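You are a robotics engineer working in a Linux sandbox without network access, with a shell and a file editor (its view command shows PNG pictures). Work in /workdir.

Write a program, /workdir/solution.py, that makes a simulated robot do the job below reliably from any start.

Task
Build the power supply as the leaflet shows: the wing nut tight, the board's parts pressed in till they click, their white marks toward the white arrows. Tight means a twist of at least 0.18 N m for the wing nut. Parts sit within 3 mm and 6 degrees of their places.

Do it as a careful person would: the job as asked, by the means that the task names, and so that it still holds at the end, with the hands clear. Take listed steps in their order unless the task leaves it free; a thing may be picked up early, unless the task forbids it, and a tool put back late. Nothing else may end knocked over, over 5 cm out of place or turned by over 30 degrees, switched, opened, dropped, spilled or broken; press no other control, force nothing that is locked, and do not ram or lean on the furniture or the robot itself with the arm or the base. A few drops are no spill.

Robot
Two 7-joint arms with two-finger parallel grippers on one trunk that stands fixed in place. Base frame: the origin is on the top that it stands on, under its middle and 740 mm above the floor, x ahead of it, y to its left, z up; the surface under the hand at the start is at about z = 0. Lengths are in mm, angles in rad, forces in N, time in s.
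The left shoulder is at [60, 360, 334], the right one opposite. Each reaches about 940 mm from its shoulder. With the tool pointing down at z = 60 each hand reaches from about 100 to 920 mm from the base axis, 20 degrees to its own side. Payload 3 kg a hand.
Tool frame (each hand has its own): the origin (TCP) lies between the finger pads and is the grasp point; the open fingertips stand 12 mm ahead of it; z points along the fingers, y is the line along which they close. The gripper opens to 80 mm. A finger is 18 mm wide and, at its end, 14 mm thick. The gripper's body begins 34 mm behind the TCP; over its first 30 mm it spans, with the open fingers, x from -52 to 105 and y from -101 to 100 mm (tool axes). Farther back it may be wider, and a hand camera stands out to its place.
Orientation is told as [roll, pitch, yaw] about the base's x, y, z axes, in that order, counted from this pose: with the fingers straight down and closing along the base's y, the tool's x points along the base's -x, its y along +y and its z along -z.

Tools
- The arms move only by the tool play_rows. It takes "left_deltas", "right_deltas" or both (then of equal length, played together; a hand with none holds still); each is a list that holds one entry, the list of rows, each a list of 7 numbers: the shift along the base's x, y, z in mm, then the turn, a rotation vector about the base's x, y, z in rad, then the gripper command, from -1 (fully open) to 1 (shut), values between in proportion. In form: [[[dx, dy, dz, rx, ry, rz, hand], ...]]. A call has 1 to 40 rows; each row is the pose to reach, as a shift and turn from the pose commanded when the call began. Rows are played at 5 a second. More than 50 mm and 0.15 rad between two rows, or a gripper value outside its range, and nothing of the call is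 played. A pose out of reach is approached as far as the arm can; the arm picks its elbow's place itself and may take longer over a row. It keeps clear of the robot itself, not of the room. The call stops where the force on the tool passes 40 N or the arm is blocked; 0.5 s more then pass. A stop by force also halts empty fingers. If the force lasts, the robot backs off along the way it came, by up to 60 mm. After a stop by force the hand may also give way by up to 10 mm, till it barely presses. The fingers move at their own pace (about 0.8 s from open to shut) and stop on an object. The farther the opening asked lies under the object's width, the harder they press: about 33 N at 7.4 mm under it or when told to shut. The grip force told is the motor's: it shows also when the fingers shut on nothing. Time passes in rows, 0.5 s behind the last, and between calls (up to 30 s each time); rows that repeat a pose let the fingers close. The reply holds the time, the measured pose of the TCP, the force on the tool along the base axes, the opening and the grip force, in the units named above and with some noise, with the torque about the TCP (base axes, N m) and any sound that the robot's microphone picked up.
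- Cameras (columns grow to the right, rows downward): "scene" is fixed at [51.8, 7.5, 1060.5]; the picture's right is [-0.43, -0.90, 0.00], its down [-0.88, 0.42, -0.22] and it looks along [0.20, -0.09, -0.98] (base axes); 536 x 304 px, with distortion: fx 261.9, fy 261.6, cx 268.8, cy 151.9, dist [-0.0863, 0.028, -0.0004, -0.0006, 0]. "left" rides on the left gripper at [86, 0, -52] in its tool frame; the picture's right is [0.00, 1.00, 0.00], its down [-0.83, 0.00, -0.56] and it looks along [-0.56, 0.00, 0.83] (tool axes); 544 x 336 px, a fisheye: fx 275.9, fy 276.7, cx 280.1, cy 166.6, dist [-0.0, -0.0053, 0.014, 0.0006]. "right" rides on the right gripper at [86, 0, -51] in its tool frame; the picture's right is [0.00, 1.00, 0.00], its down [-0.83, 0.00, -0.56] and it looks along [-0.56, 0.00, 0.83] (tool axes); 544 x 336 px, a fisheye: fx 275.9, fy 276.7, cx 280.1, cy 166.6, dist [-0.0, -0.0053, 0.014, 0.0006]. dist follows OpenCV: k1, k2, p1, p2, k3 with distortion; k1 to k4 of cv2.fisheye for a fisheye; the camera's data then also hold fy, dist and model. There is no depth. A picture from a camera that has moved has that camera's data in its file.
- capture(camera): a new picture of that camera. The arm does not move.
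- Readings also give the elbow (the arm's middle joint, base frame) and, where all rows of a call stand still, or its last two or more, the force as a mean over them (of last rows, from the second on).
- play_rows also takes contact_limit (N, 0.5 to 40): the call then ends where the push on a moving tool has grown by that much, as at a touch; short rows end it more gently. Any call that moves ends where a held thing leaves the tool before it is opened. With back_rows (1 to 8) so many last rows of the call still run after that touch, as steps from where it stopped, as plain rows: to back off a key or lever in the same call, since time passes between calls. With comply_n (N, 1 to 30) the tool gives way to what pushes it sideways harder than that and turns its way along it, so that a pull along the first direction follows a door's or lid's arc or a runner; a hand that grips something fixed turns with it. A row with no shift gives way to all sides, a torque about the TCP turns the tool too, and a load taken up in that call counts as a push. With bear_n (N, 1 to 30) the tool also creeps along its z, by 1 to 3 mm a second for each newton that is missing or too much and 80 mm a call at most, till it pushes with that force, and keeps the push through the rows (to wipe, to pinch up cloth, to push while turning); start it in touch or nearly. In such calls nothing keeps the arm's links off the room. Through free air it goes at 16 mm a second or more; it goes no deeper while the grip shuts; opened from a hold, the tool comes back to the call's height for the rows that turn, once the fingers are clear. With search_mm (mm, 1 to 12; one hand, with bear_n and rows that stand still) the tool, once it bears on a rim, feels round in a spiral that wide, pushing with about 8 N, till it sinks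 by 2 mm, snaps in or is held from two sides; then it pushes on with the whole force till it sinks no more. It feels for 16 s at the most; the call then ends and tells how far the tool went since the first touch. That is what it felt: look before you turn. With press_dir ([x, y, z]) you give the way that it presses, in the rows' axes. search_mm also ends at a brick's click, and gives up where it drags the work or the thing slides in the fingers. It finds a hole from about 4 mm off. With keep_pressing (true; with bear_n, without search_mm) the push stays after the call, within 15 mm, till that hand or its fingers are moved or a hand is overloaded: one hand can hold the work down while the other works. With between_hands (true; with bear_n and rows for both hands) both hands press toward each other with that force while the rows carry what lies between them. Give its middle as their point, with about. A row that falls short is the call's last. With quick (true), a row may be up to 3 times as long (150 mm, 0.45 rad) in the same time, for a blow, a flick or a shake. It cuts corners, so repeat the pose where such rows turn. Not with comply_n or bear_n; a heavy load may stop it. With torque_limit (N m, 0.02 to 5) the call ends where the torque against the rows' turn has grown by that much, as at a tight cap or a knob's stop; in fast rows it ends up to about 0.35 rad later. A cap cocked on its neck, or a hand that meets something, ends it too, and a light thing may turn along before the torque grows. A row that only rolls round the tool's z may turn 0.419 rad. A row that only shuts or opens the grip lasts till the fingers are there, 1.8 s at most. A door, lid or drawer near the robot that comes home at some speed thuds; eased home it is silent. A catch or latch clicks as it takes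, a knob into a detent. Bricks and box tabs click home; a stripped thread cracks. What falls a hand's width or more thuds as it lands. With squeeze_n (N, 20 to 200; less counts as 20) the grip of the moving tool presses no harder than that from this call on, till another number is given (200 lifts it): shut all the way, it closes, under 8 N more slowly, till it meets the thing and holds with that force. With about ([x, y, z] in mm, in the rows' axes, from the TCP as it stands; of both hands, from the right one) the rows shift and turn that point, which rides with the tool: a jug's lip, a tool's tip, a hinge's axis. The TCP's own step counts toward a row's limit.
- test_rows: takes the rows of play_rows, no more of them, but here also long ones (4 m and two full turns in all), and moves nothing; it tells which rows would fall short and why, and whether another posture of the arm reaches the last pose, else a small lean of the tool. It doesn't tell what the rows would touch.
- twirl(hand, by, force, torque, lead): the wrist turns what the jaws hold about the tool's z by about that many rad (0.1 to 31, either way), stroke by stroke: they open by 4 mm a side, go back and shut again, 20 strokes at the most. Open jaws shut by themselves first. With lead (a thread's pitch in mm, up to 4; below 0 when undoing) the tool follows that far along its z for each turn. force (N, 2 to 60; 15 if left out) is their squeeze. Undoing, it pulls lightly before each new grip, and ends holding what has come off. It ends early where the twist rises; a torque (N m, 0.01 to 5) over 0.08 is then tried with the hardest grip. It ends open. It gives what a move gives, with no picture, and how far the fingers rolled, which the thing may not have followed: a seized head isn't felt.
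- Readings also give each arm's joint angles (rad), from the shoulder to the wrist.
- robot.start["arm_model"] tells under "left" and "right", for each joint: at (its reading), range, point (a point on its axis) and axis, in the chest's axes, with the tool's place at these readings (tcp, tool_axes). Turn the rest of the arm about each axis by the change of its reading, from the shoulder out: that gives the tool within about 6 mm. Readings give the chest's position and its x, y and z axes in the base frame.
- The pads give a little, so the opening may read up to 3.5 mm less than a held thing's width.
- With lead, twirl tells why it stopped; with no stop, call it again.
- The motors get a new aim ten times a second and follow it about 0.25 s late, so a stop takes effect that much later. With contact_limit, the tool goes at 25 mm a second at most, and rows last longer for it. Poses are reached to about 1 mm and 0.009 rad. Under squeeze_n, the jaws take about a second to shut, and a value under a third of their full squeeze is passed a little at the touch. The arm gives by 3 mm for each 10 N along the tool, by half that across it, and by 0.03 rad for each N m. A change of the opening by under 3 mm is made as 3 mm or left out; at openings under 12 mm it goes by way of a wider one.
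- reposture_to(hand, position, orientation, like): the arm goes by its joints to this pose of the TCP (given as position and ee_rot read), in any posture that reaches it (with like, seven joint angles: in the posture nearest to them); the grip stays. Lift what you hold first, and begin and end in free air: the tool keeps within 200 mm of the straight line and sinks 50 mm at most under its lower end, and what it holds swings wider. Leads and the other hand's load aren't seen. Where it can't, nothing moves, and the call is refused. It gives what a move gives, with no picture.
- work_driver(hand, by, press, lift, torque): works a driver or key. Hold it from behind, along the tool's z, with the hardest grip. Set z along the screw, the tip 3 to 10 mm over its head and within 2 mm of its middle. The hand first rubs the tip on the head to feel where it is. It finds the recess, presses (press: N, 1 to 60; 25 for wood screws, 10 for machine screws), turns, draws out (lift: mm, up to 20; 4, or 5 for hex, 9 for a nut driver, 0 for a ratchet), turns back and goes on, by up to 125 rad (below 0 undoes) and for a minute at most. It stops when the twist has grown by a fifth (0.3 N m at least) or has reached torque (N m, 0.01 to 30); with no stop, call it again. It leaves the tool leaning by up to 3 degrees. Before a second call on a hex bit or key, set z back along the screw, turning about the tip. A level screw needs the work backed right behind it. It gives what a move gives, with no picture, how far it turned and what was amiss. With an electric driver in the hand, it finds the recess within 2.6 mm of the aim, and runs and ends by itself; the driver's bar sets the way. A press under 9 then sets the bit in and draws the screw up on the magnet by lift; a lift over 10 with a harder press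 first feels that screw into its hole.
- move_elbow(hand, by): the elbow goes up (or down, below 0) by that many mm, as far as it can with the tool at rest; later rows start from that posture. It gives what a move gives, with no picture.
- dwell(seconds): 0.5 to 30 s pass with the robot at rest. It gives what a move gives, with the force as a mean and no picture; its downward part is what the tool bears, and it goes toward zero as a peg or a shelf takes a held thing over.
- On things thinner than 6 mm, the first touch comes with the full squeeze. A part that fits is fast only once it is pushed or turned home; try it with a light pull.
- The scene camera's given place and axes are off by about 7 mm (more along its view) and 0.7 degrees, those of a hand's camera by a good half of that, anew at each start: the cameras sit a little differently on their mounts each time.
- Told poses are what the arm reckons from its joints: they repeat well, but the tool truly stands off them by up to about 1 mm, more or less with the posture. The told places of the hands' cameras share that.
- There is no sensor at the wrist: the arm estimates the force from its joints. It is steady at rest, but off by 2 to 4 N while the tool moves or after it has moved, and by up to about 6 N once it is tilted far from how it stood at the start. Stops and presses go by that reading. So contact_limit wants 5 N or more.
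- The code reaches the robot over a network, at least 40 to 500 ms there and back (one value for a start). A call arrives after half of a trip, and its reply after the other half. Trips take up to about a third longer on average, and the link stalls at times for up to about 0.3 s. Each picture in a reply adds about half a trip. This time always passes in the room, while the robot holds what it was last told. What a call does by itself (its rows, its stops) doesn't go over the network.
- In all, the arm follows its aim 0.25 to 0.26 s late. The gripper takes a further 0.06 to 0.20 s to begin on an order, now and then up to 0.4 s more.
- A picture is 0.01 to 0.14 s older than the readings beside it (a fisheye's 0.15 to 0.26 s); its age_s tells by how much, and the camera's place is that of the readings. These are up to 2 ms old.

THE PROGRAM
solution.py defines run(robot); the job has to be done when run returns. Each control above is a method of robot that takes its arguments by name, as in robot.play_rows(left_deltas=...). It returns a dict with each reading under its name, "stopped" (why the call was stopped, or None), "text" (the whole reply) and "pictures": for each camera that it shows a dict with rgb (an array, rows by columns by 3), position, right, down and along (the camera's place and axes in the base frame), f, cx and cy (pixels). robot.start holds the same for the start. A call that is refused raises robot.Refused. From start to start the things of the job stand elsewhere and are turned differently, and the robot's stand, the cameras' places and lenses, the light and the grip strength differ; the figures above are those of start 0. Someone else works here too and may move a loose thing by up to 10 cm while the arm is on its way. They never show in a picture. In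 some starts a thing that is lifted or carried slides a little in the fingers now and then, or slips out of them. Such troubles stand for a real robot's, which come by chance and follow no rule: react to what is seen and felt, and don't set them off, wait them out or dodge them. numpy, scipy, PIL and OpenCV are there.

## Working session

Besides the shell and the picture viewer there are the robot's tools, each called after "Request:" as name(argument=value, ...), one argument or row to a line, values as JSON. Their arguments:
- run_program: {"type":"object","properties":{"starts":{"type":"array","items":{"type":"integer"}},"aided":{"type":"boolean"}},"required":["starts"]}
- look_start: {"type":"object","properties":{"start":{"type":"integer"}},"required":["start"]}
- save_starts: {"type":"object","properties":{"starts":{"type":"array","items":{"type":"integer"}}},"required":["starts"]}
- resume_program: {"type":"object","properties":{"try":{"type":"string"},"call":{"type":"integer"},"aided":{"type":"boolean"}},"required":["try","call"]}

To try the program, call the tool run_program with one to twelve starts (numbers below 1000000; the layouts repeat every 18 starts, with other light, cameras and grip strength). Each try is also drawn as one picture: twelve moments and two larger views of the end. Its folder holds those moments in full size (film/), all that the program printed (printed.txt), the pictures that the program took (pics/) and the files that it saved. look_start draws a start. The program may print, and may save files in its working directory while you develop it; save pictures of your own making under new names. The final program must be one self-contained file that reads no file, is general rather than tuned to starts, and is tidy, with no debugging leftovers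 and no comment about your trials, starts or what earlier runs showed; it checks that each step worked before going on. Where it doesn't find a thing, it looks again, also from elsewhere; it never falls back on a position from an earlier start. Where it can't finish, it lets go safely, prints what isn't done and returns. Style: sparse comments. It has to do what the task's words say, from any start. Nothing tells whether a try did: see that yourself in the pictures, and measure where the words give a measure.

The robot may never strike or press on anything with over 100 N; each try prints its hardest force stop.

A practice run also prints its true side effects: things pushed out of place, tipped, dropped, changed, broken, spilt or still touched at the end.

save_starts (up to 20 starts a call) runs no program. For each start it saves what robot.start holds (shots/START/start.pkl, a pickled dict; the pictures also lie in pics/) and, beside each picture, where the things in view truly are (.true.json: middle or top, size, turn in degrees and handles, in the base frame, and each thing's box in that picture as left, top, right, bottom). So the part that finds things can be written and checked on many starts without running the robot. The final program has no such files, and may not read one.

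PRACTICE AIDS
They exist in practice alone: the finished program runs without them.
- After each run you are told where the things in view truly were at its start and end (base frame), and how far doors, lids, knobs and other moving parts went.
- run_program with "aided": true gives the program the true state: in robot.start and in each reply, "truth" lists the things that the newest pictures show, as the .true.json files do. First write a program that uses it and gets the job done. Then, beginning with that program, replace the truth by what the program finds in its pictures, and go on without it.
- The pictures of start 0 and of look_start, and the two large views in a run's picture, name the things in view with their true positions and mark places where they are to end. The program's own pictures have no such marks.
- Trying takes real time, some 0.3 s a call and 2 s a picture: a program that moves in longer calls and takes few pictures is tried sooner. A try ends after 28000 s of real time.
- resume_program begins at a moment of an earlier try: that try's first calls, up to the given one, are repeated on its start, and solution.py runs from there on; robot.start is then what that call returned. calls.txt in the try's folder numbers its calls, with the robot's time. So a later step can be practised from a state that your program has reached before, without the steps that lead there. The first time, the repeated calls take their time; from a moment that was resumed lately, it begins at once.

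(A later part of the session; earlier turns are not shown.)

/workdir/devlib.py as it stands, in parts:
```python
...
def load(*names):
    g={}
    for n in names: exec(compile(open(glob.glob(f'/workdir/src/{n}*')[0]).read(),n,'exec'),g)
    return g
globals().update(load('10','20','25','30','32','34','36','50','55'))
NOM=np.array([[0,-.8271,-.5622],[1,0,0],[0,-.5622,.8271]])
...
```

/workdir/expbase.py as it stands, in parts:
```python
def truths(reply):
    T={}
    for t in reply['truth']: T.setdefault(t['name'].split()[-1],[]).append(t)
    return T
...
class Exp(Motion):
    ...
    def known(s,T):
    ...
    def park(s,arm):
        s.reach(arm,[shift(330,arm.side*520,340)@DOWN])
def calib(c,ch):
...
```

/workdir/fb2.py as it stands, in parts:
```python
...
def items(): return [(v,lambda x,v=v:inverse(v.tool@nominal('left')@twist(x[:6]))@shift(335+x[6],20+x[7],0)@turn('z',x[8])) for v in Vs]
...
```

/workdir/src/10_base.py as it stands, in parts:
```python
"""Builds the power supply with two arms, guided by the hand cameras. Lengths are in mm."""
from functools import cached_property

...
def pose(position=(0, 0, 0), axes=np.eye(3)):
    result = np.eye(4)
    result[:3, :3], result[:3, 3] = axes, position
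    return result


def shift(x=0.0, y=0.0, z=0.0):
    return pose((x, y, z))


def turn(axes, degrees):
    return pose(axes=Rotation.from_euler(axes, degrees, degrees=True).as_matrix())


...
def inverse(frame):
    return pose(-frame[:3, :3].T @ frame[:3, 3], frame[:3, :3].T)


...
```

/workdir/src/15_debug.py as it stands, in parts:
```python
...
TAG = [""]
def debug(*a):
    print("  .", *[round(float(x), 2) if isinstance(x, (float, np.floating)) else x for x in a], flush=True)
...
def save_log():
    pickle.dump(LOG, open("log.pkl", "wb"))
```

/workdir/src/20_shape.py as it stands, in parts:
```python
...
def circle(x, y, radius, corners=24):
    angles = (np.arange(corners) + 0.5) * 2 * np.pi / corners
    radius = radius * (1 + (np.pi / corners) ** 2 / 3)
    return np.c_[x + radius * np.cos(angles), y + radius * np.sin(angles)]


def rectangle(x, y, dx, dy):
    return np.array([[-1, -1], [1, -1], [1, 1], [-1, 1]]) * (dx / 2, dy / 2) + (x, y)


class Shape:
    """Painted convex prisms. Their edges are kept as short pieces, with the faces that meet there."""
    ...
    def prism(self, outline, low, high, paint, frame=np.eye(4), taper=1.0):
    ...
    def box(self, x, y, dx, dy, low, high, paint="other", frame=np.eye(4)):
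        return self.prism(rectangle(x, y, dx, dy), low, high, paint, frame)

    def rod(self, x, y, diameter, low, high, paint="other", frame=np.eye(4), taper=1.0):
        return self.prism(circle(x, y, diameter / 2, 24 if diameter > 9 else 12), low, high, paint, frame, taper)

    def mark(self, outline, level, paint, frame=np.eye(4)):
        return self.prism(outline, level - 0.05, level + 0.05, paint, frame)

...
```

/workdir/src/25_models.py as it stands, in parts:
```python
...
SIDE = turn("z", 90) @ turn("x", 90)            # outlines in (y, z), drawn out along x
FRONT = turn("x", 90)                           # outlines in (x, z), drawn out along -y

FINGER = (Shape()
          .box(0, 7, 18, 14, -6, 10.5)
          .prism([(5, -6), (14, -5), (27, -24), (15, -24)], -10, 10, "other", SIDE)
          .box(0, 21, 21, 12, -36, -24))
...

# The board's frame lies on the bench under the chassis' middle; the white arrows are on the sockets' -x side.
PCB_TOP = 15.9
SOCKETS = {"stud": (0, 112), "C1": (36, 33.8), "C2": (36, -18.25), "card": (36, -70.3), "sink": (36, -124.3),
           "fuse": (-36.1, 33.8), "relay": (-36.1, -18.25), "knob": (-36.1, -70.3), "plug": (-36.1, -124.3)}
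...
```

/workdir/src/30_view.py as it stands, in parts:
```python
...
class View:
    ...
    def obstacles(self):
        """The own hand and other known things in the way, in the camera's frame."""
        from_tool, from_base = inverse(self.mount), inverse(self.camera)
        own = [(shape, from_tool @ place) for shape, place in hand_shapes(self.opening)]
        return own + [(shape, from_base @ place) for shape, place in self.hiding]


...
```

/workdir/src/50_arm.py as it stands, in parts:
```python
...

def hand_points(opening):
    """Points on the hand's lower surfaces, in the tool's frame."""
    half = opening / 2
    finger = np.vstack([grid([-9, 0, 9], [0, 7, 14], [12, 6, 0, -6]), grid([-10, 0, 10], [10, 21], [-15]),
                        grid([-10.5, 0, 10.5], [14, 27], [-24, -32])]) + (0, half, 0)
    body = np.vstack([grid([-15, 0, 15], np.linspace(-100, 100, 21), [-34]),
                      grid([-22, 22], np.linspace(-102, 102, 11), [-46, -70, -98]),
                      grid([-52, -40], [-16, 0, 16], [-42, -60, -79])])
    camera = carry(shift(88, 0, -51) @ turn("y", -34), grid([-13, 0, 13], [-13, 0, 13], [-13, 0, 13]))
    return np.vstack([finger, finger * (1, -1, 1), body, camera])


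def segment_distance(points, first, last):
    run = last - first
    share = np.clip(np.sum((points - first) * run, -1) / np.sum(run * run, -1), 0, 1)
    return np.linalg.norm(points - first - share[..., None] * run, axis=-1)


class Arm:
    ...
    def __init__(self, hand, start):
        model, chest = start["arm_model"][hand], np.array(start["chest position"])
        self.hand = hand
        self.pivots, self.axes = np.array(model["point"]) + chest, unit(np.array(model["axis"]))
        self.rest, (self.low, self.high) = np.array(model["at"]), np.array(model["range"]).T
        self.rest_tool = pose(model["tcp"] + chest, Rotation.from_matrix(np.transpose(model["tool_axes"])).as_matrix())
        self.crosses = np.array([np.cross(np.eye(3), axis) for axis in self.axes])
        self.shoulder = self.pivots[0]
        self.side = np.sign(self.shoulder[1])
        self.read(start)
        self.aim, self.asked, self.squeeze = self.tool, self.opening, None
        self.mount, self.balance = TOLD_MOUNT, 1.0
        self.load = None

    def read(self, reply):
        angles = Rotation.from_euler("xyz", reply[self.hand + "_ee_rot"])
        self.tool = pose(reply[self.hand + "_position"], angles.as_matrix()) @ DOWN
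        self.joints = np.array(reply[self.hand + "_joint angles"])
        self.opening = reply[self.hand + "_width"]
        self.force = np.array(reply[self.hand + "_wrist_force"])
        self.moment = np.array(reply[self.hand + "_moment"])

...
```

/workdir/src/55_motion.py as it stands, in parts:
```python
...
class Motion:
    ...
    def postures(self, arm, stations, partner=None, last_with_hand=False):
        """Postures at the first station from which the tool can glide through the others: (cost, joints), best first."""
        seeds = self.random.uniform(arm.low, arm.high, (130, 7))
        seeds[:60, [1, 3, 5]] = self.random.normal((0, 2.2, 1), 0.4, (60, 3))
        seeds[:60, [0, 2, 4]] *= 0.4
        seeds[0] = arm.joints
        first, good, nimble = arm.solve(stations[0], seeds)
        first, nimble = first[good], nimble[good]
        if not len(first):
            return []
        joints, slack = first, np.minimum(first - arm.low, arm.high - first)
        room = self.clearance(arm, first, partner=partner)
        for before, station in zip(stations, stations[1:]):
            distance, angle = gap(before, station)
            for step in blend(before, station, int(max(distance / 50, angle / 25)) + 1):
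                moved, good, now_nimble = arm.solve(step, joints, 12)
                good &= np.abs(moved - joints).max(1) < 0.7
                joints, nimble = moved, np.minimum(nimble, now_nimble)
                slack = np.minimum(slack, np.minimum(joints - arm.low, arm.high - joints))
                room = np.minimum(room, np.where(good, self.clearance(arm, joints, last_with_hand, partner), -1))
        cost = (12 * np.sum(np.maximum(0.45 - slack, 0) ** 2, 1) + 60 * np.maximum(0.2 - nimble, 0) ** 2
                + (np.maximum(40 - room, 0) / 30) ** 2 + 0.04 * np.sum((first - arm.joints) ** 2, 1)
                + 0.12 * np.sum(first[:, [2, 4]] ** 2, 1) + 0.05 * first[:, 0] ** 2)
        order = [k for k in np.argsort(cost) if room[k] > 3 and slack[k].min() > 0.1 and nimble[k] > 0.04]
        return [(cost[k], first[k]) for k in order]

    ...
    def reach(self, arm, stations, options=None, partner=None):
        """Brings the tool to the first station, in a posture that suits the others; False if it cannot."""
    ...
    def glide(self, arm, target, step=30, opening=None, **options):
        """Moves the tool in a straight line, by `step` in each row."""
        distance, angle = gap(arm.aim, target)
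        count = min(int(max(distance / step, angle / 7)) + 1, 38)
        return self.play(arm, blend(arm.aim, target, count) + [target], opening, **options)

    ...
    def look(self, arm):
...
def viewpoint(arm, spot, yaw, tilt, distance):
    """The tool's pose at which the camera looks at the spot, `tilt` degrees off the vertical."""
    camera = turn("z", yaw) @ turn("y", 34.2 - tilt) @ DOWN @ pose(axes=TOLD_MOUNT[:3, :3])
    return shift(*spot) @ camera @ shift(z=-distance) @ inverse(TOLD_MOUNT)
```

View /workdir/tmp/a.png

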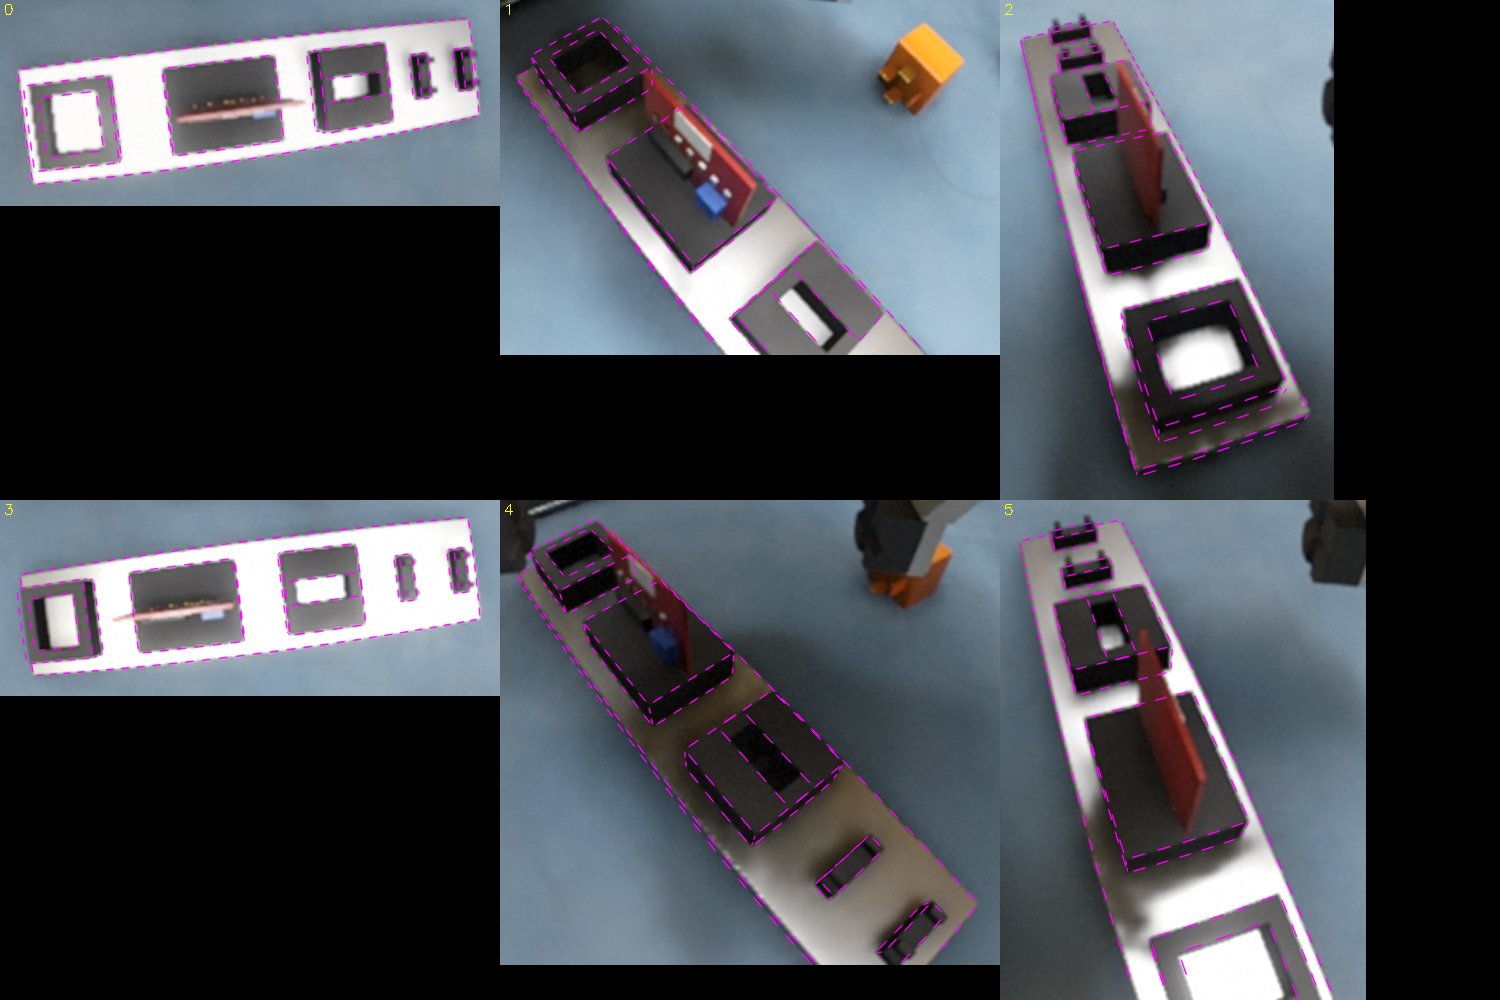

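```bash
cd /workdir && python - <<'E'
s=open('src/25_models.py').read()
a=s.index('FINGER = ('); b=s.index("# The board's frame")
s=s[:a]+'''FINGER = (Shape(5).box(0, 7, 18, 14, -6, 12).box(0, 21, 21, 12, -36, -24)
          .prism([(5, -6), (14, -5), (27, -24), (15, -24)], -10, 10, "other", SIDE))
PAD_SEEN = Shape(1e3).box(0, 7, 18, 14, -6, 10.5).box(0, 21, 21, 12, -36, -24).prism(
    [(5, -6), (14, -5), (27, -24), (15, -24)], -10, 10, "other", SIDE)
PALM = (Shape(9).prism([(-17, -102), (17, -102), (22, -50), (22, 50), (17, 102), (-17, 102), (-22, 50), (-22, -50)], -48, -34, "other")
        .prism([(-19, -103), (19, -103), (31, -30), (31, 30), (19, 103), (-19, 103), (-31, 30), (-31, -30)], -104, -48, "other")
        .box(-38, 0, 28, 32, -79, -42).box(50, 0, 70, 24, -82, -58).rod(0, 0, 110, -200, -104)
        .box(0, 0, 25, 25, -12.5, 12.5, "other", shift(88, 0, -51) @ turn("y", -34)))


def hand_shapes(opening, tool=np.eye(4), finger=FINGER):
    half = shift(y=opening / 2)
    return [(finger, tool @ half), (finger, tool @ turn("z", 180) @ half), (PALM, tool)]


'''+s[b:]
s+='''BOARD_BULK = Shape(8).box(0, 0, 150, 320, 0, 7.5).box(0, -47.15, 135.7, 213.9, 7.5, PCB_TOP).box(0, 112, 6, 6, 7, 59)
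for socket, size in (("C1", (30, 30, 0, 26.3)), ("C2", (30, 30, 0, 26.3)), ("card", (11, 46, 0, 27.7)),
                     ("sink", (5, 10, 0, 35.7)), ("relay", (32, 32, 0, 27.7)), ("knob", (19, 19, 0, 25.1)),
                     ("knob", (6, 6, 0, 38.8)), ("plug", (15, 28, 0, 26.8))):
    BOARD_BULK.box(*SOCKETS[socket], *size)
for end in (-16.5, 16.5):
    BOARD_BULK.box(0, end, 16.5, 12, 0, 32, "other", shift(*SOCKETS["fuse"]))

HOLDER = (Shape(8).box(0, 0, 52, 230, 0, 7.4, "steel").box(0, 28, 35.6, 46.5, 7.4, 21.7, "black")
          .box(0, 90, 35.7, 35.7, 7.4, 21.7, "black").mark(rectangle(0, 90, 24.4, 24.4), 21.7, "other")
          .box(0, -32, 35.6, 33.8, 7.4, 21.7, "black").mark(rectangle(0, -32, 10, 22), 21.7, "other")
          .box(0, -73.7, 21.4, 6.3, 7.4, 15.4, "black").box(0, -102.8, 21.4, 6.3, 7.4, 15.4, "black"))
HOLDER_BULK = Shape(8).box(0, 0, 52, 230, 0, 7.5).box(0, 29.5, 36, 157, 0, 22).box(0, -88, 22, 36, 0, 22)
CARD_SLOT = shift(-1.8, 28, 35.3)

# The leaflet's frame lies on the bench under the middle of its front edge.
LEAFLET_BULK = Shape(15).prism([(-2, 0), (198, 0), (143, 268), (133, 268)], -212, 212, "other", FRONT)
LEAFLET = Shape(15).prism([(0, 0), (12, 0), (12 + 51, 100), (51, 100)], -210, 210, "paper", FRONT)
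LEAFLET_SITE = (Shape(1e3).prism([(0, 0), (12, 0), (12 + 51, 100), (51, 100)], -210, 210, "paper", FRONT)
                .mark(rectangle(-20, 0, 40, 500), 0, "mat").mark(rectangle(30, 235, 60, 50), 0, "mat")
                .mark(rectangle(30, -235, 60, 50), 0, "mat"))
'''
open('src/25_models.py','w').write(s)
s=open('src/30_view.py').read()
s=s.replace("own = [(shape, from_tool @ place) for shape, place in hand_shapes(self.opening)]\n        return own +","return hand_shapes(self.opening, from_tool, PAD_SEEN) +")
s=s.replace("        from_tool, from_base = inverse(self.mount), inverse(self.camera)\n        return hand_shapes(self.opening, from_tool, PAD_SEEN) + [(shape, from_base @ place) for shape, place in self.hiding]",
"        own = hand_shapes(self.opening, inverse(self.mount), PAD_SEEN)[:2] + [(PALM_SEEN, inverse(self.mount))]\n        return own + [(shape, inverse(self.camera) @ place) for shape, place in self.hiding]")
open('src/30_view.py','w').write(s)
s=open('src/25_models.py').read()
s=s.replace("PALM = (Shape(9)","PALM_SEEN = Shape(1e3).box(0, 0, 44, 204, -100, -34)\nPALM = (Shape(9)")
open('src/25_models.py','w').write(s)
E
cat > src/27_parts.py <<'E'


# Each part's frame lies in its middle, with z up as it is fitted and its white mark toward -x.

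def with_bore(shape, diameter, low, high, paint="hole"):
    return shape.mark(circle(0, 0, diameter / 2, 12), low, paint).mark(circle(0, 0, diameter / 2, 12), high, paint)


def seat_shape():
    return with_bore(Shape().rod(0, 0, 57.9, -8, -4.4, "black").rod(0, 0, 20.6, -4.4, 7.8, "black"), 6.5, -8, 7.8)


def toroid_shape():
    shape = Shape().rod(0, 0, 58.8, -6.2, 6.2, "yellow")
    for half in (np.eye(4), turn("x", 180)):
        shape.rod(0, 0, 58.4, 6.2, 10.8, "copper", half, 0.97).rod(0, 0, 56.6, 10.8, 13.8, "copper", half, 0.875)
        shape.mark(circle(0, 0, 12.3), 13.8, "other", half)
    return shape


def disc_shape():
    return with_bore(Shape().rod(0, 0, 50.1, -1.5, 7.5, "grey").rod(0, 0, 19.7, -7.5, -1.5, "grey"), 6.4, -7.5, 7.5)


def nut_shape():
    shape = with_bore(Shape(3).rod(0, 0, 12.8, -8.4, 0.6, "brass"), 5.9, -8.4, 0.6, "other")
    wing = np.array([(5.8, -7.7), (11.6, -5.9), (17.1, 1.4), (16.1, 8.4), (11.1, 7.2), (5.8, 0)])
    return shape.prism(wing, -1.1, 1.1, "brass", SIDE).prism(wing * (-1, 1), -1.1, 1.1, "brass", SIDE)


def capacitor_shape():
    shape = Shape().rod(0, 0, 23.9, -23.2, 18.4, "blue").box(-11.4, 0, 1.2, 8, -22.2, 17, "white")
    shape.mark(circle(0, 0, 10.4), 18.4, "black").mark(rectangle(-9.2, 0, 4.9, 8.6), 18.7, "white")
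    return shape.box(0, 5, 4, 1.2, 18.4, 23.4, "steel").box(0, -5, 4, 1.2, 18.4, 23.4, "steel")


def card_shape():
    shape = Shape().box(0, 0, 1.7, 43.8, -13.4, 21, "red").box(0, 0, 1.7, 35.7, -20.6, -13.4, "brass")
    shape.mark(rectangle(0, 16.5, 14, 8), -0.95, "white", SIDE)
    return shape.box(-3, -12.6, 4.4, 8.5, -8.5, 0.5, "blue").box(-2.1, 7.5, 2.6, 18.7, -6.5, 0.5, "black")


def sink_shape():
    shape = Shape().box(0, 0, 9.1, 29.8, -15, 15, "black")
    for y in np.linspace(-14.2, 14.2, 7):
        shape.box(0, y, 20.8, 1.6, -15, 15, "black")
    return shape.mark(rectangle(0, 0, 5.1, 10.8), -15, "hole").mark(rectangle(0, 0, 5.1, 10.8), 15, "hole")


def fuse_shape():
    shape = Shape().rod(0, 0, 9.7, -9.6, 9.6, "white", FRONT)
    return shape.rod(0, 0, 10.2, 9.6, 19.1, "steel", FRONT).rod(0, 0, 10.2, -19.1, -9.6, "steel", FRONT)


def relay_shape():
    shape = Shape().box(0, 0, 27.5, 27.5, -7.8, 17.9, "orange")
    shape.mark(rectangle(0, 13.5, 14.2, 8), -13.9, "white", SIDE).mark(rectangle(-10.6, 0, 6.3, 14.2), 18, "white")
    for blade in ((8.6, 0, 1, 6.1), (-8.1, 0, 6.1, 1), (0, 8.6, 6.1, 1), (0, -8.6, 6.1, 1)):
        shape.box(*blade, -17.9, -7.8, "brass")
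    return shape


def knob_shape():
    shape = Shape().rod(0, 0, 23.5, -9.6, 9.3, "black").mark(circle(0, 0, 3.4, 12), -9.6, "hole")
    return shape.box(-6.6, 0, 11.2, 3.1, 9.3, 9.8, "white").box(-11.9, 0, 1, 3.1, -8.5, 9.3, "white")


def plug_shape():
    shape = Shape().box(0, 0, 14.6, 23.5, -3.3, 12.9, "green").box(-5.9, 0, 3.3, 10, 10.9, 13.2, "white")
    shape.prism([(3.9, -10.3), (3.9, 10.3), (-1.3, 10.3), (-3.9, 7.7), (-3.9, -7.7), (-1.3, -10.3)], -12.9, -3.3, "green")
    for y in (-7.6, 0, 7.6):
        shape.mark(rectangle(y, 4.3, 4.2, 5.8), 7.4, "black", SIDE).mark(circle(1.3, y, 2.5, 12), 13, "steel")
    return shape


@dataclass
class Kind:
    """`pinches` are (yaws, width, lowest z, highest z) of the faces that the fingers may close on."""
    shape: Shape
    bulk: Shape
    rests: list             # ways to lie on the bench, the usual ones first
    pinches: list
    seated: float           # height of its middle when it is home
    travel: float           # from its first touch to home
    spins: tuple = (0,)     # turns about z that change only its marks
    alike: tuple = (np.eye(4),)
    round: bool = False


ANY_YAW, SQUARE = tuple(range(0, 360, 15)), (0, 90, 180, 270)
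ACROSS_X, ACROSS_Y = (90, 270), (0, 180)
UPRIGHT, INVERTED, ON_BACK, ON_FACE, ON_EDGE = np.eye(4), turn("x", 180), turn("y", -90), turn("y", 90), turn("x", 90)
HALF_TURNS = (np.eye(4), turn("z", 180))
KINDS = {
    "seat": Kind(seat_shape(), Shape().rod(0, 0, 58, -8, -4.4).rod(0, 0, 21, -4.4, 8), [UPRIGHT, INVERTED @ turn("y", 28)],
                 [(ANY_YAW, 20.4, -4, 7.8), (ANY_YAW, 57.5, -8, -4.4)], 15.5, 51.5, round=True),
    "toroid": Kind(toroid_shape(), Shape().rod(0, 0, 58, -14, 14), [UPRIGHT, ON_FACE],
                   [(ANY_YAW, 58, -8, 8)], 25, 12.5, alike=(UPRIGHT, INVERTED), round=True),
    "disc": Kind(disc_shape(), Shape().rod(0, 0, 50, -1.5, 7.5).rod(0, 0, 20, -7.5, -1.5), [UPRIGHT, INVERTED],
                 [(ANY_YAW, 50, -1.5, 7.5)], 40.5, 26, round=True),
    "nut": Kind(nut_shape(), nut_shape(), [ON_FACE, UPRIGHT, INVERTED],
                [(ACROSS_X, 12.8, -8.4, 0.6), (ACROSS_Y, 34, 0, 5)], 56.4, 11, alike=HALF_TURNS),
    "capacitor": Kind(capacitor_shape(), Shape().rod(0, 0, 24, -23.2, 18.4).box(0, 0, 4, 11, 18.4, 23.5), [ON_FACE, UPRIGHT],
                      [(ANY_YAW, 24, -23, 18)], 39.2, 10.4, spins=tuple(range(0, 360, 10))),
    "card": Kind(card_shape(), Shape().box(0, 0, 1.7, 44, -21, 21).box(-3, 0, 4.5, 34, -9, 7), [UPRIGHT, ON_FACE, ON_BACK],
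                 [(ACROSS_X, 1.6, 9, 21), (ACROSS_Y, 44, -13, 21)], 41.1, 7.2, spins=(0, 180)),
    "sink": Kind(sink_shape(), Shape().box(0, 0, 21, 30, -15, 15), [ON_FACE, UPRIGHT, ON_EDGE],
                 [(ACROSS_X, 20.8, -15, 15), (ACROSS_Y, 30, -15, 15)], 31, 19.7,
                 alike=HALF_TURNS + (INVERTED, turn("y", 180))),
    "fuse": Kind(fuse_shape(), Shape().rod(0, 0, 10.2, -19, 19, "other", FRONT), [UPRIGHT],
                 [(ACROSS_X, 9.5, -1, 1)], 29.6, 6, alike=HALF_TURNS),
    "relay": Kind(relay_shape(), Shape().box(0, 0, 27.6, 27.6, -8, 18).box(0, 0, 22, 18, -18, -8), [ON_FACE, UPRIGHT, INVERTED],
                  [(SQUARE, 27.5, -7.8, 17.9)], 35.5, 10.1, spins=SQUARE),
    "knob": Kind(knob_shape(), Shape().rod(0, 0, 23.6, -9.6, 9.8), [UPRIGHT, ON_FACE, INVERTED],
                 [(ANY_YAW, 23.4, -9.6, 9.3)], 35.5, 13, spins=tuple(range(0, 360, 10))),
    "plug": Kind(plug_shape(), Shape().box(0, 0, 14.8, 23.6, -3.3, 13.2).box(0, 0, 7.8, 20.6, -13, -3.3),
                 [ON_FACE, ON_EDGE, INVERTED], [(ACROSS_X, 14.6, -3.3, 12.9), (ACROSS_Y, 23.4, -3.3, 12.9), (ACROSS_Y, 20.6, -12.9, -3.3)],
                 30.1, 9.6, spins=(0, 180)),
}
STEPS = [("seat", "stud"), ("toroid", "stud"), ("disc", "stud"), ("nut", "stud"), ("capacitor", "C1"), ("capacitor", "C2"),
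         ("card", "card"), ("sink", "sink"), ("fuse", "fuse"), ("relay", "relay"), ("knob", "knob"), ("plug", "plug")]
E
sed -i 's/^from functools import cached_property/from dataclasses import dataclass\nfrom functools import cached_property/' src/10_base.py
sed -i "s/'25','30'/'25','27','30'/" devlib.py
python - <<'E'
s=open('/workdir/devlib.py').read()
s=s.replace("    g={}\n","    import sys,types; m=sys.modules.setdefault('prod',types.ModuleType('prod')); g=m.__dict__\n").replace("    return g\n","    return {k:v for k,v in g.items() if not k.startswith('__')}\n")
open('/workdir/devlib.py','w').write(s)
s=open('/workdir/src/55_motion.py').read()
s=s.replace("room[k] > 3 and slack","room[k] > 3 and slack")
open('/workdir/src/55_motion.py','w').write(s)
s=open('/workdir/src/50_arm.py').read()
a=s.index('def hand_points'); b=s.index('def segment_distance')
s=s[:a]+s[b:]
s=s.replace('''        self.rest_tool = pose(''','''        self.high[3], self.low[5] = min(self.high[3], 2.9), max(self.low[5], 0.0)   # folded further, links meet
        self.rest_tool = pose(''')
open('/workdir/src/50_arm.py','w').write(s)
E
cat > exp.py <<'E'
def run(robot):
    t0=time.time(); c=Exp(robot); T=truths(robot.start)
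    try:
        for arm in c.arms:
            c.glide(arm,shift(z=max(0,350-arm.tool[2,3]))@arm.aim)
        c.park(c.arms[1])
        for arm in c.arms:
            for x,y in ((400,90),(230,100),(250,420),(420,400)):
                TAG[0]='survey'
                if c.reach(arm,[viewpoint(arm,(x,y*arm.side,0),0,0,420)]): c.look(arm)
                else: debug('no survey',x,y)
                for n,ts in truths(c.reply).items():
                    if len(ts)>=len(T.get(n,[])): T[n]=ts
            c.park(arm)
        c.known(T); ch=np.array(T['chassis'][0]['centre'])*[1,1,0]; calib(c,ch)
        debug('end',time.time()-t0,c.reply['time'])
    finally: save_log()
E
./mk.sh expbase.py exp.py
```

```text
(no output)
```

Request:
run_program(
  starts=[7,9,11,15,16,2],
  aided=true,
)

```text
start 7: the program ran to its end; ended at 86 s after 56 calls; force stops 0; side effects: none; picture: runs/011_start7/film.png
truly, at the start (base frame, mm): transformer seat middle [318.0, 323.0, 8.0], turned -49.0 degrees; toroid transformer middle [511.0, 280.0, 14.0], turned 80.0 degrees; clamp disc middle [520.0, 19.0, 8.0], turned -156.0 degrees; wing nut middle [406.0, 229.0, 7.0], turned 41.0 degrees; can capacitor middle [520.0, -375.0, 13.0], turned 55.0 degrees; can capacitor middle [211.0, 0.0, 13.0], turned -83.0 degrees; regulator card middle [422.0, -278.0, 35.0], turned -93.0 degrees; heat sink middle [535.0, -186.0, 11.0], turned 18.0 degrees; cartridge fuse middle [292.0, -335.0, 5.0], turned 38.0 degrees; plug-in relay middle [464.0, -274.0, 18.0], turned -7.0 degrees; pointer knob middle [621.0, -328.0, 10.0], turned -149.0 degrees; terminal plug middle [291.0, -387.0, 8.0], turned 120.0 degrees; power supply leaflet middle [674.0, 0.0, 133.0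], turned -90.0 degrees; power supply chassis middle [385.0, 20.0, 30.0], turned -90.0 degrees; parts holder middle [423.0, -306.0, 11.0], turned -93.0 degrees
truly, at the end (base frame, mm): transformer seat middle [318.0, 323.0, 8.0], turned -49.0 degrees; toroid transformer middle [511.0, 280.0, 14.0], turned 80.0 degrees; clamp disc middle [520.0, 19.0, 8.0], turned -156.0 degrees; wing nut middle [406.0, 229.0, 7.0], turned 41.0 degrees; can capacitor middle [520.0, -375.0, 13.0], turned 55.0 degrees; can capacitor middle [211.0, 0.0, 13.0], turned -83.0 degrees; regulator card middle [422.0, -278.0, 35.0], turned -93.0 degrees; heat sink middle [535.0, -186.0, 11.0], turned 18.0 degrees; cartridge fuse middle [292.0, -335.0, 5.0], turned 38.0 degrees; plug-in relay middle [464.0, -274.0, 18.0], turned -7.0 degrees; pointer knob middle [621.0, -328.0, 10.0], turned -149.0 degrees; terminal plug middle [291.0, -387.0, 8.0], turned 120.0 degrees; parts holder middle [423.0, -306.0, 11.0], turned -93.0 degrees
  . end 28.81 85.8

start 9: the program ran to its end; ended at 97 s after 55 calls; force stops 0; side effects: none; picture: runs/011_start9/film.png
truly, at the start (base frame, mm): transformer seat middle [497.0, 267.0, 8.0], turned 163.0 degrees; toroid transformer middle [165.0, -53.0, 14.0], turned -157.0 degrees; clamp disc middle [407.0, 179.0, 8.0], turned -177.0 degrees; can capacitor middle [200.0, -370.0, 13.0], turned -2.0 degrees; can capacitor middle [526.0, -211.0, 13.0], turned -94.0 degrees; regulator card middle [372.0, -384.0, 35.0], turned -89.0 degrees; heat sink middle [209.0, -532.0, 11.0], turned -147.0 degrees; cartridge fuse middle [452.0, -378.0, 5.0], turned 35.0 degrees; plug-in relay middle [516.0, -404.0, 14.0], turned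 123.0 degrees; pointer knob middle [182.0, -261.0, 10.0], turned 102.0 degrees; terminal plug middle [344.0, -499.0, 13.0], turned -2.0 degrees; power supply leaflet middle [667.0, -59.0, 133.0], turned -87.0 degrees; parts holder middle [375.0, -412.0, 11.0], turned -89.0 degrees; power supply chassis middle [385.0, -80.0, 30.0], turned -90.0 degrees
truly, at the end (base frame, mm): transformer seat middle [497.0, 267.0, 8.0], turned 163.0 degrees; toroid transformer middle [165.0, -53.0, 14.0], turned -157.0 degrees; clamp disc middle [407.0, 179.0, 8.0], turned -177.0 degrees; wing nut middle [236.0, 272.0, 7.0], turned -85.0 degrees; can capacitor middle [200.0, -370.0, 13.0], turned -2.0 degrees; can capacitor middle [526.0, -211.0, 13.0], turned -94.0 degrees; regulator card middle [372.0, -384.0, 35.0], turned -89.0 degrees; heat sink middle [209.0, -532.0, 11.0], turned -147.0 degrees; cartridge fuse middle [452.0, -378.0, 5.0], turned 35.0 degrees; plug-in relay middle [516.0, -404.0, 14.0], turned 123.0 degrees; pointer knob middle [182.0, -261.0, 10.0], turned 102.0 degrees; terminal plug middle [344.0, -499.0, 13.0], turned -2.0 degrees; parts holder middle [375.0, -412.0, 11.0], turned -89.0 degrees
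  . end 31.05 96.6

start 11: the program ran to its end; ended at 93 s after 58 calls; force stops 0; side effects: none; picture: runs/011_start11/film.png
truly, at the start (base frame, mm): transformer seat middle [525.0, 260.0, 8.0], turned 55.0 degrees; toroid transformer middle [150.0, 178.0, 14.0], turned -3.0 degrees; clamp disc middle [325.0, 247.0, 8.0], turned -71.0 degrees; wing nut middle [345.0, 452.0, 7.0], turned 176.0 degrees; can capacitor middle [111.0, -62.0, 13.0], turned 112.0 degrees; can capacitor middle [122.0, -153.0, 13.0], turned -40.0 degrees; regulator card middle [257.0, -267.0, 35.0], turned -90.0 degrees; heat sink middle [411.0, -207.0, 11.0], turned -119.0 degrees; cartridge fuse middle [432.0, -95.0, 5.0], turned 48.0 degrees; plug-in relay middle [187.0, -221.0, 14.0], turned 88.0 degrees; pointer knob middle [322.0, -353.0, 10.0], turned -1.0 degrees; terminal plug middle [310.0, -278.0, 8.0], turned 8.0 degrees; power supply leaflet middle [562.0, -74.0, 133.0], turned -90.0 degrees
truly, at the end (base frame, mm): transformer seat middle [525.0, 260.0, 8.0], turned 55.0 degrees; toroid transformer middle [150.0, 178.0, 14.0], turned -3.0 degrees; clamp disc middle [325.0, 247.0, 8.0], turned -71.0 degrees; can capacitor middle [111.0, -62.0, 13.0], turned 112.0 degrees; can capacitor middle [122.0, -153.0, 13.0], turned -40.0 degrees; regulator card middle [257.0, -267.0, 35.0], turned -90.0 degrees; heat sink middle [411.0, -207.0, 11.0], turned -119.0 degrees; cartridge fuse middle [432.0, -95.0, 5.0], turned 48.0 degrees; plug-in relay middle [187.0, -221.0, 14.0], turned 88.0 degrees; pointer knob middle [322.0, -353.0, 10.0], turned -1.0 degrees; terminal plug middle [310.0, -278.0, 8.0], turned 8.0 degrees; parts holder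 middle [260.0, -295.0, 11.0], turned -90.0 degrees
  . end 30.65 92.5

start 15: the program ran to its end; ended at 82 s after 55 calls; force stops 0; side effects: none; picture: runs/011_start15/film.png
truly, at the start (base frame, mm): transformer seat middle [295.0, 305.0, 8.0], turned 165.0 degrees; toroid transformer middle [413.0, 280.0, 14.0], turned -100.0 degrees; clamp disc middle [303.0, 452.0, 8.0], turned -46.0 degrees; wing nut middle [429.0, 376.0, 7.0], turned 95.0 degrees; can capacitor middle [544.0, -381.0, 13.0], turned -24.0 degrees; can capacitor middle [184.0, -280.0, 13.0], turned -9.0 degrees; regulator card middle [385.0, -315.0, 35.0], turned -88.0 degrees; heat sink middle [284.0, -277.0, 11.0], turned 175.0 degrees; cartridge fuse middle [514.0, -293.0, 5.0], turned -86.0 degrees; plug-in relay middle [263.0, -97.0, 14.0], turned 102.0 degrees; pointer knob middle [559.0, -205.0, 10.0], turned -125.0 degrees; terminal plug middle [349.0, -438.0, 9.0], turned 63.0 degrees; power supply leaflet middle [628.0, 118.0, 133.0], turned -92.0 degrees; power supply chassis middle [385.0, 20.0, 30.0], turned -90.0 degrees; parts holder middle [389.0, -343.0, 11.0], turned -88.0 degrees
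truly, at the end (base frame, mm): transformer seat middle [295.0, 305.0, 8.0], turned 165.0 degrees; toroid transformer middle [413.0, 280.0, 14.0], turned -100.0 degrees; clamp disc middle [303.0, 452.0, 8.0], turned -46.0 degrees; wing nut middle [429.0, 376.0, 7.0], turned 95.0 degrees; can capacitor middle [544.0, -381.0, 13.0], turned -24.0 degrees; can capacitor middle [184.0, -280.0, 13.0], turned -9.0 degrees; regulator card middle [385.0, -315.0, 35.0], turned -88.0 degrees; heat sink middle [284.0, -277.0, 11.0], turned 175.0 degrees; cartridge fuse middle [514.0, -293.0, 5.0], turned -86.0 degrees; plug-in relay middle [263.0, -97.0, 14.0], turned 102.0 degrees; pointer knob middle [559.0, -205.0, 10.0], turned -125.0 degrees; terminal plug middle [349.0, -438.0, 9.0], turned 63.0 degrees; parts holder middle [389.0, -343.0, 11.0], turned -88.0 degrees
  . end 28.49 82.2

start 16: the program ran to its end; ended at 92 s after 56 calls; force stops 0; side effects: none; picture: runs/011_start16/film.png
truly, at the start (base frame, mm): transformer seat middle [285.0, 374.0, 8.0], turned 159.0 degrees; toroid transformer middle [467.0, 280.0, 14.0], turned -99.0 degrees; clamp disc middle [492.0, 385.0, 8.0], turned 162.0 degrees; wing nut middle [384.0, 234.0, 7.0], turned -22.0 degrees; can capacitor middle [433.0, -270.0, 13.0], turned 168.0 degrees; can capacitor middle [442.0, 76.0, 13.0], turned -166.0 degrees; regulator card middle [274.0, -266.0, 35.0], turned -92.0 degrees; heat sink middle [554.0, -196.0, 11.0], turned -77.0 degrees; cartridge fuse middle [464.0, -327.0, 5.0], turned 164.0 degrees; plug-in relay middle [463.0, -63.0, 14.0], turned -98.0 degrees; pointer knob middle [420.0, -460.0, 10.0], turned -151.0 degrees; terminal plug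 middle [321.0, -218.0, 8.0], turned 150.0 degrees; power supply leaflet middle [618.0, 96.0, 133.0], turned -90.0 degrees; power supply chassis middle [335.0, 20.0, 30.0], turned -90.0 degrees; parts holder middle [275.0, -294.0, 11.0], turned -92.0 degrees
truly, at the end (base frame, mm): transformer seat middle [285.0, 374.0, 8.0], turned 159.0 degrees; toroid transformer middle [467.0, 280.0, 14.0], turned -99.0 degrees; clamp disc middle [492.0, 385.0, 8.0], turned 162.0 degrees; wing nut middle [384.0, 234.0, 7.0], turned -22.0 degrees; can capacitor middle [433.0, -270.0, 13.0], turned 168.0 degrees; can capacitor middle [442.0, 76.0, 13.0], turned -166.0 degrees; regulator card middle [274.0, -266.0, 35.0], turned -92.0 degrees; heat sink middle [554.0, -196.0, 11.0], turned -77.0 degrees; cartridge fuse middle [464.0, -327.0, 5.0], turned 164.0 degrees; plug-in relay middle [463.0, -63.0, 14.0], turned -98.0 degrees; pointer knob middle [420.0, -460.0, 10.0], turned -151.0 degrees; terminal plug middle [321.0, -218.0, 8.0], turned 150.0 degrees; parts holder middle [275.0, -294.0, 11.0], turned -92.0 degrees
  . end 29.69 92.4

start 2: the program ran to its end; ended at 83 s after 49 calls; force stops 0; side effects: none; picture: runs/011_start2/film.png
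truly, at the start (base frame, mm): transformer seat middle [381.0, 259.0, 8.0], turned 14.0 degrees; toroid transformer middle [290.0, 140.0, 14.0], turned -106.0 degrees; clamp disc middle [497.0, 302.0, 8.0], turned 46.0 degrees; wing nut middle [133.0, -35.0, 7.0], turned 92.0 degrees; can capacitor middle [419.0, 48.0, 13.0], turned 49.0 degrees; can capacitor middle [104.0, -224.0, 13.0], turned -158.0 degrees; regulator card middle [261.0, -345.0, 35.0], turned -91.0 degrees; heat sink middle [132.0, -149.0, 11.0], turned 92.0 degrees; cartridge fuse middle [159.0, -464.0, 5.0], turned 117.0 degrees; plug-in relay middle [325.0, -534.0, 14.0], turned 88.0 degrees; pointer knob middle [502.0, -393.0, 10.0], turned -6.0 degrees; terminal plug middle [386.0, -259.0, 8.0], turned -76.0 degrees; power supply leaflet middle [571.0, 5.0, 133.0], turned -89.0 degrees; parts holder middle [264.0, -373.0, 11.0], turned -91.0 degrees; power supply chassis middle [285.0, -80.0, 30.0], turned -90.0 degrees
truly, at the end (base frame, mm): transformer seat middle [381.0, 259.0, 8.0], turned 14.0 degrees; toroid transformer middle [290.0, 140.0, 14.0], turned -106.0 degrees; clamp disc middle [497.0, 302.0, 8.0], turned 46.0 degrees; wing nut middle [133.0, -35.0, 7.0], turned 92.0 degrees; can capacitor middle [419.0, 48.0, 13.0], turned 49.0 degrees; can capacitor middle [104.0, -224.0, 13.0], turned -158.0 degrees; regulator card middle [261.0, -345.0, 35.0], turned -91.0 degrees; heat sink middle [132.0, -149.0, 11.0], turned 92.0 degrees; cartridge fuse middle [159.0, -464.0, 5.0], turned 117.0 degrees; plug-in relay middle [325.0, -534.0, 14.0], turned 88.0 degrees; pointer knob middle [502.0, -393.0, 10.0], turned -6.0 degrees; terminal plug middle [386.0, -259.0, 8.0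], turned -76.0 degrees; parts holder middle [264.0, -373.0, 11.0], turned -91.0 degrees
  . end 26.99 83.1
```

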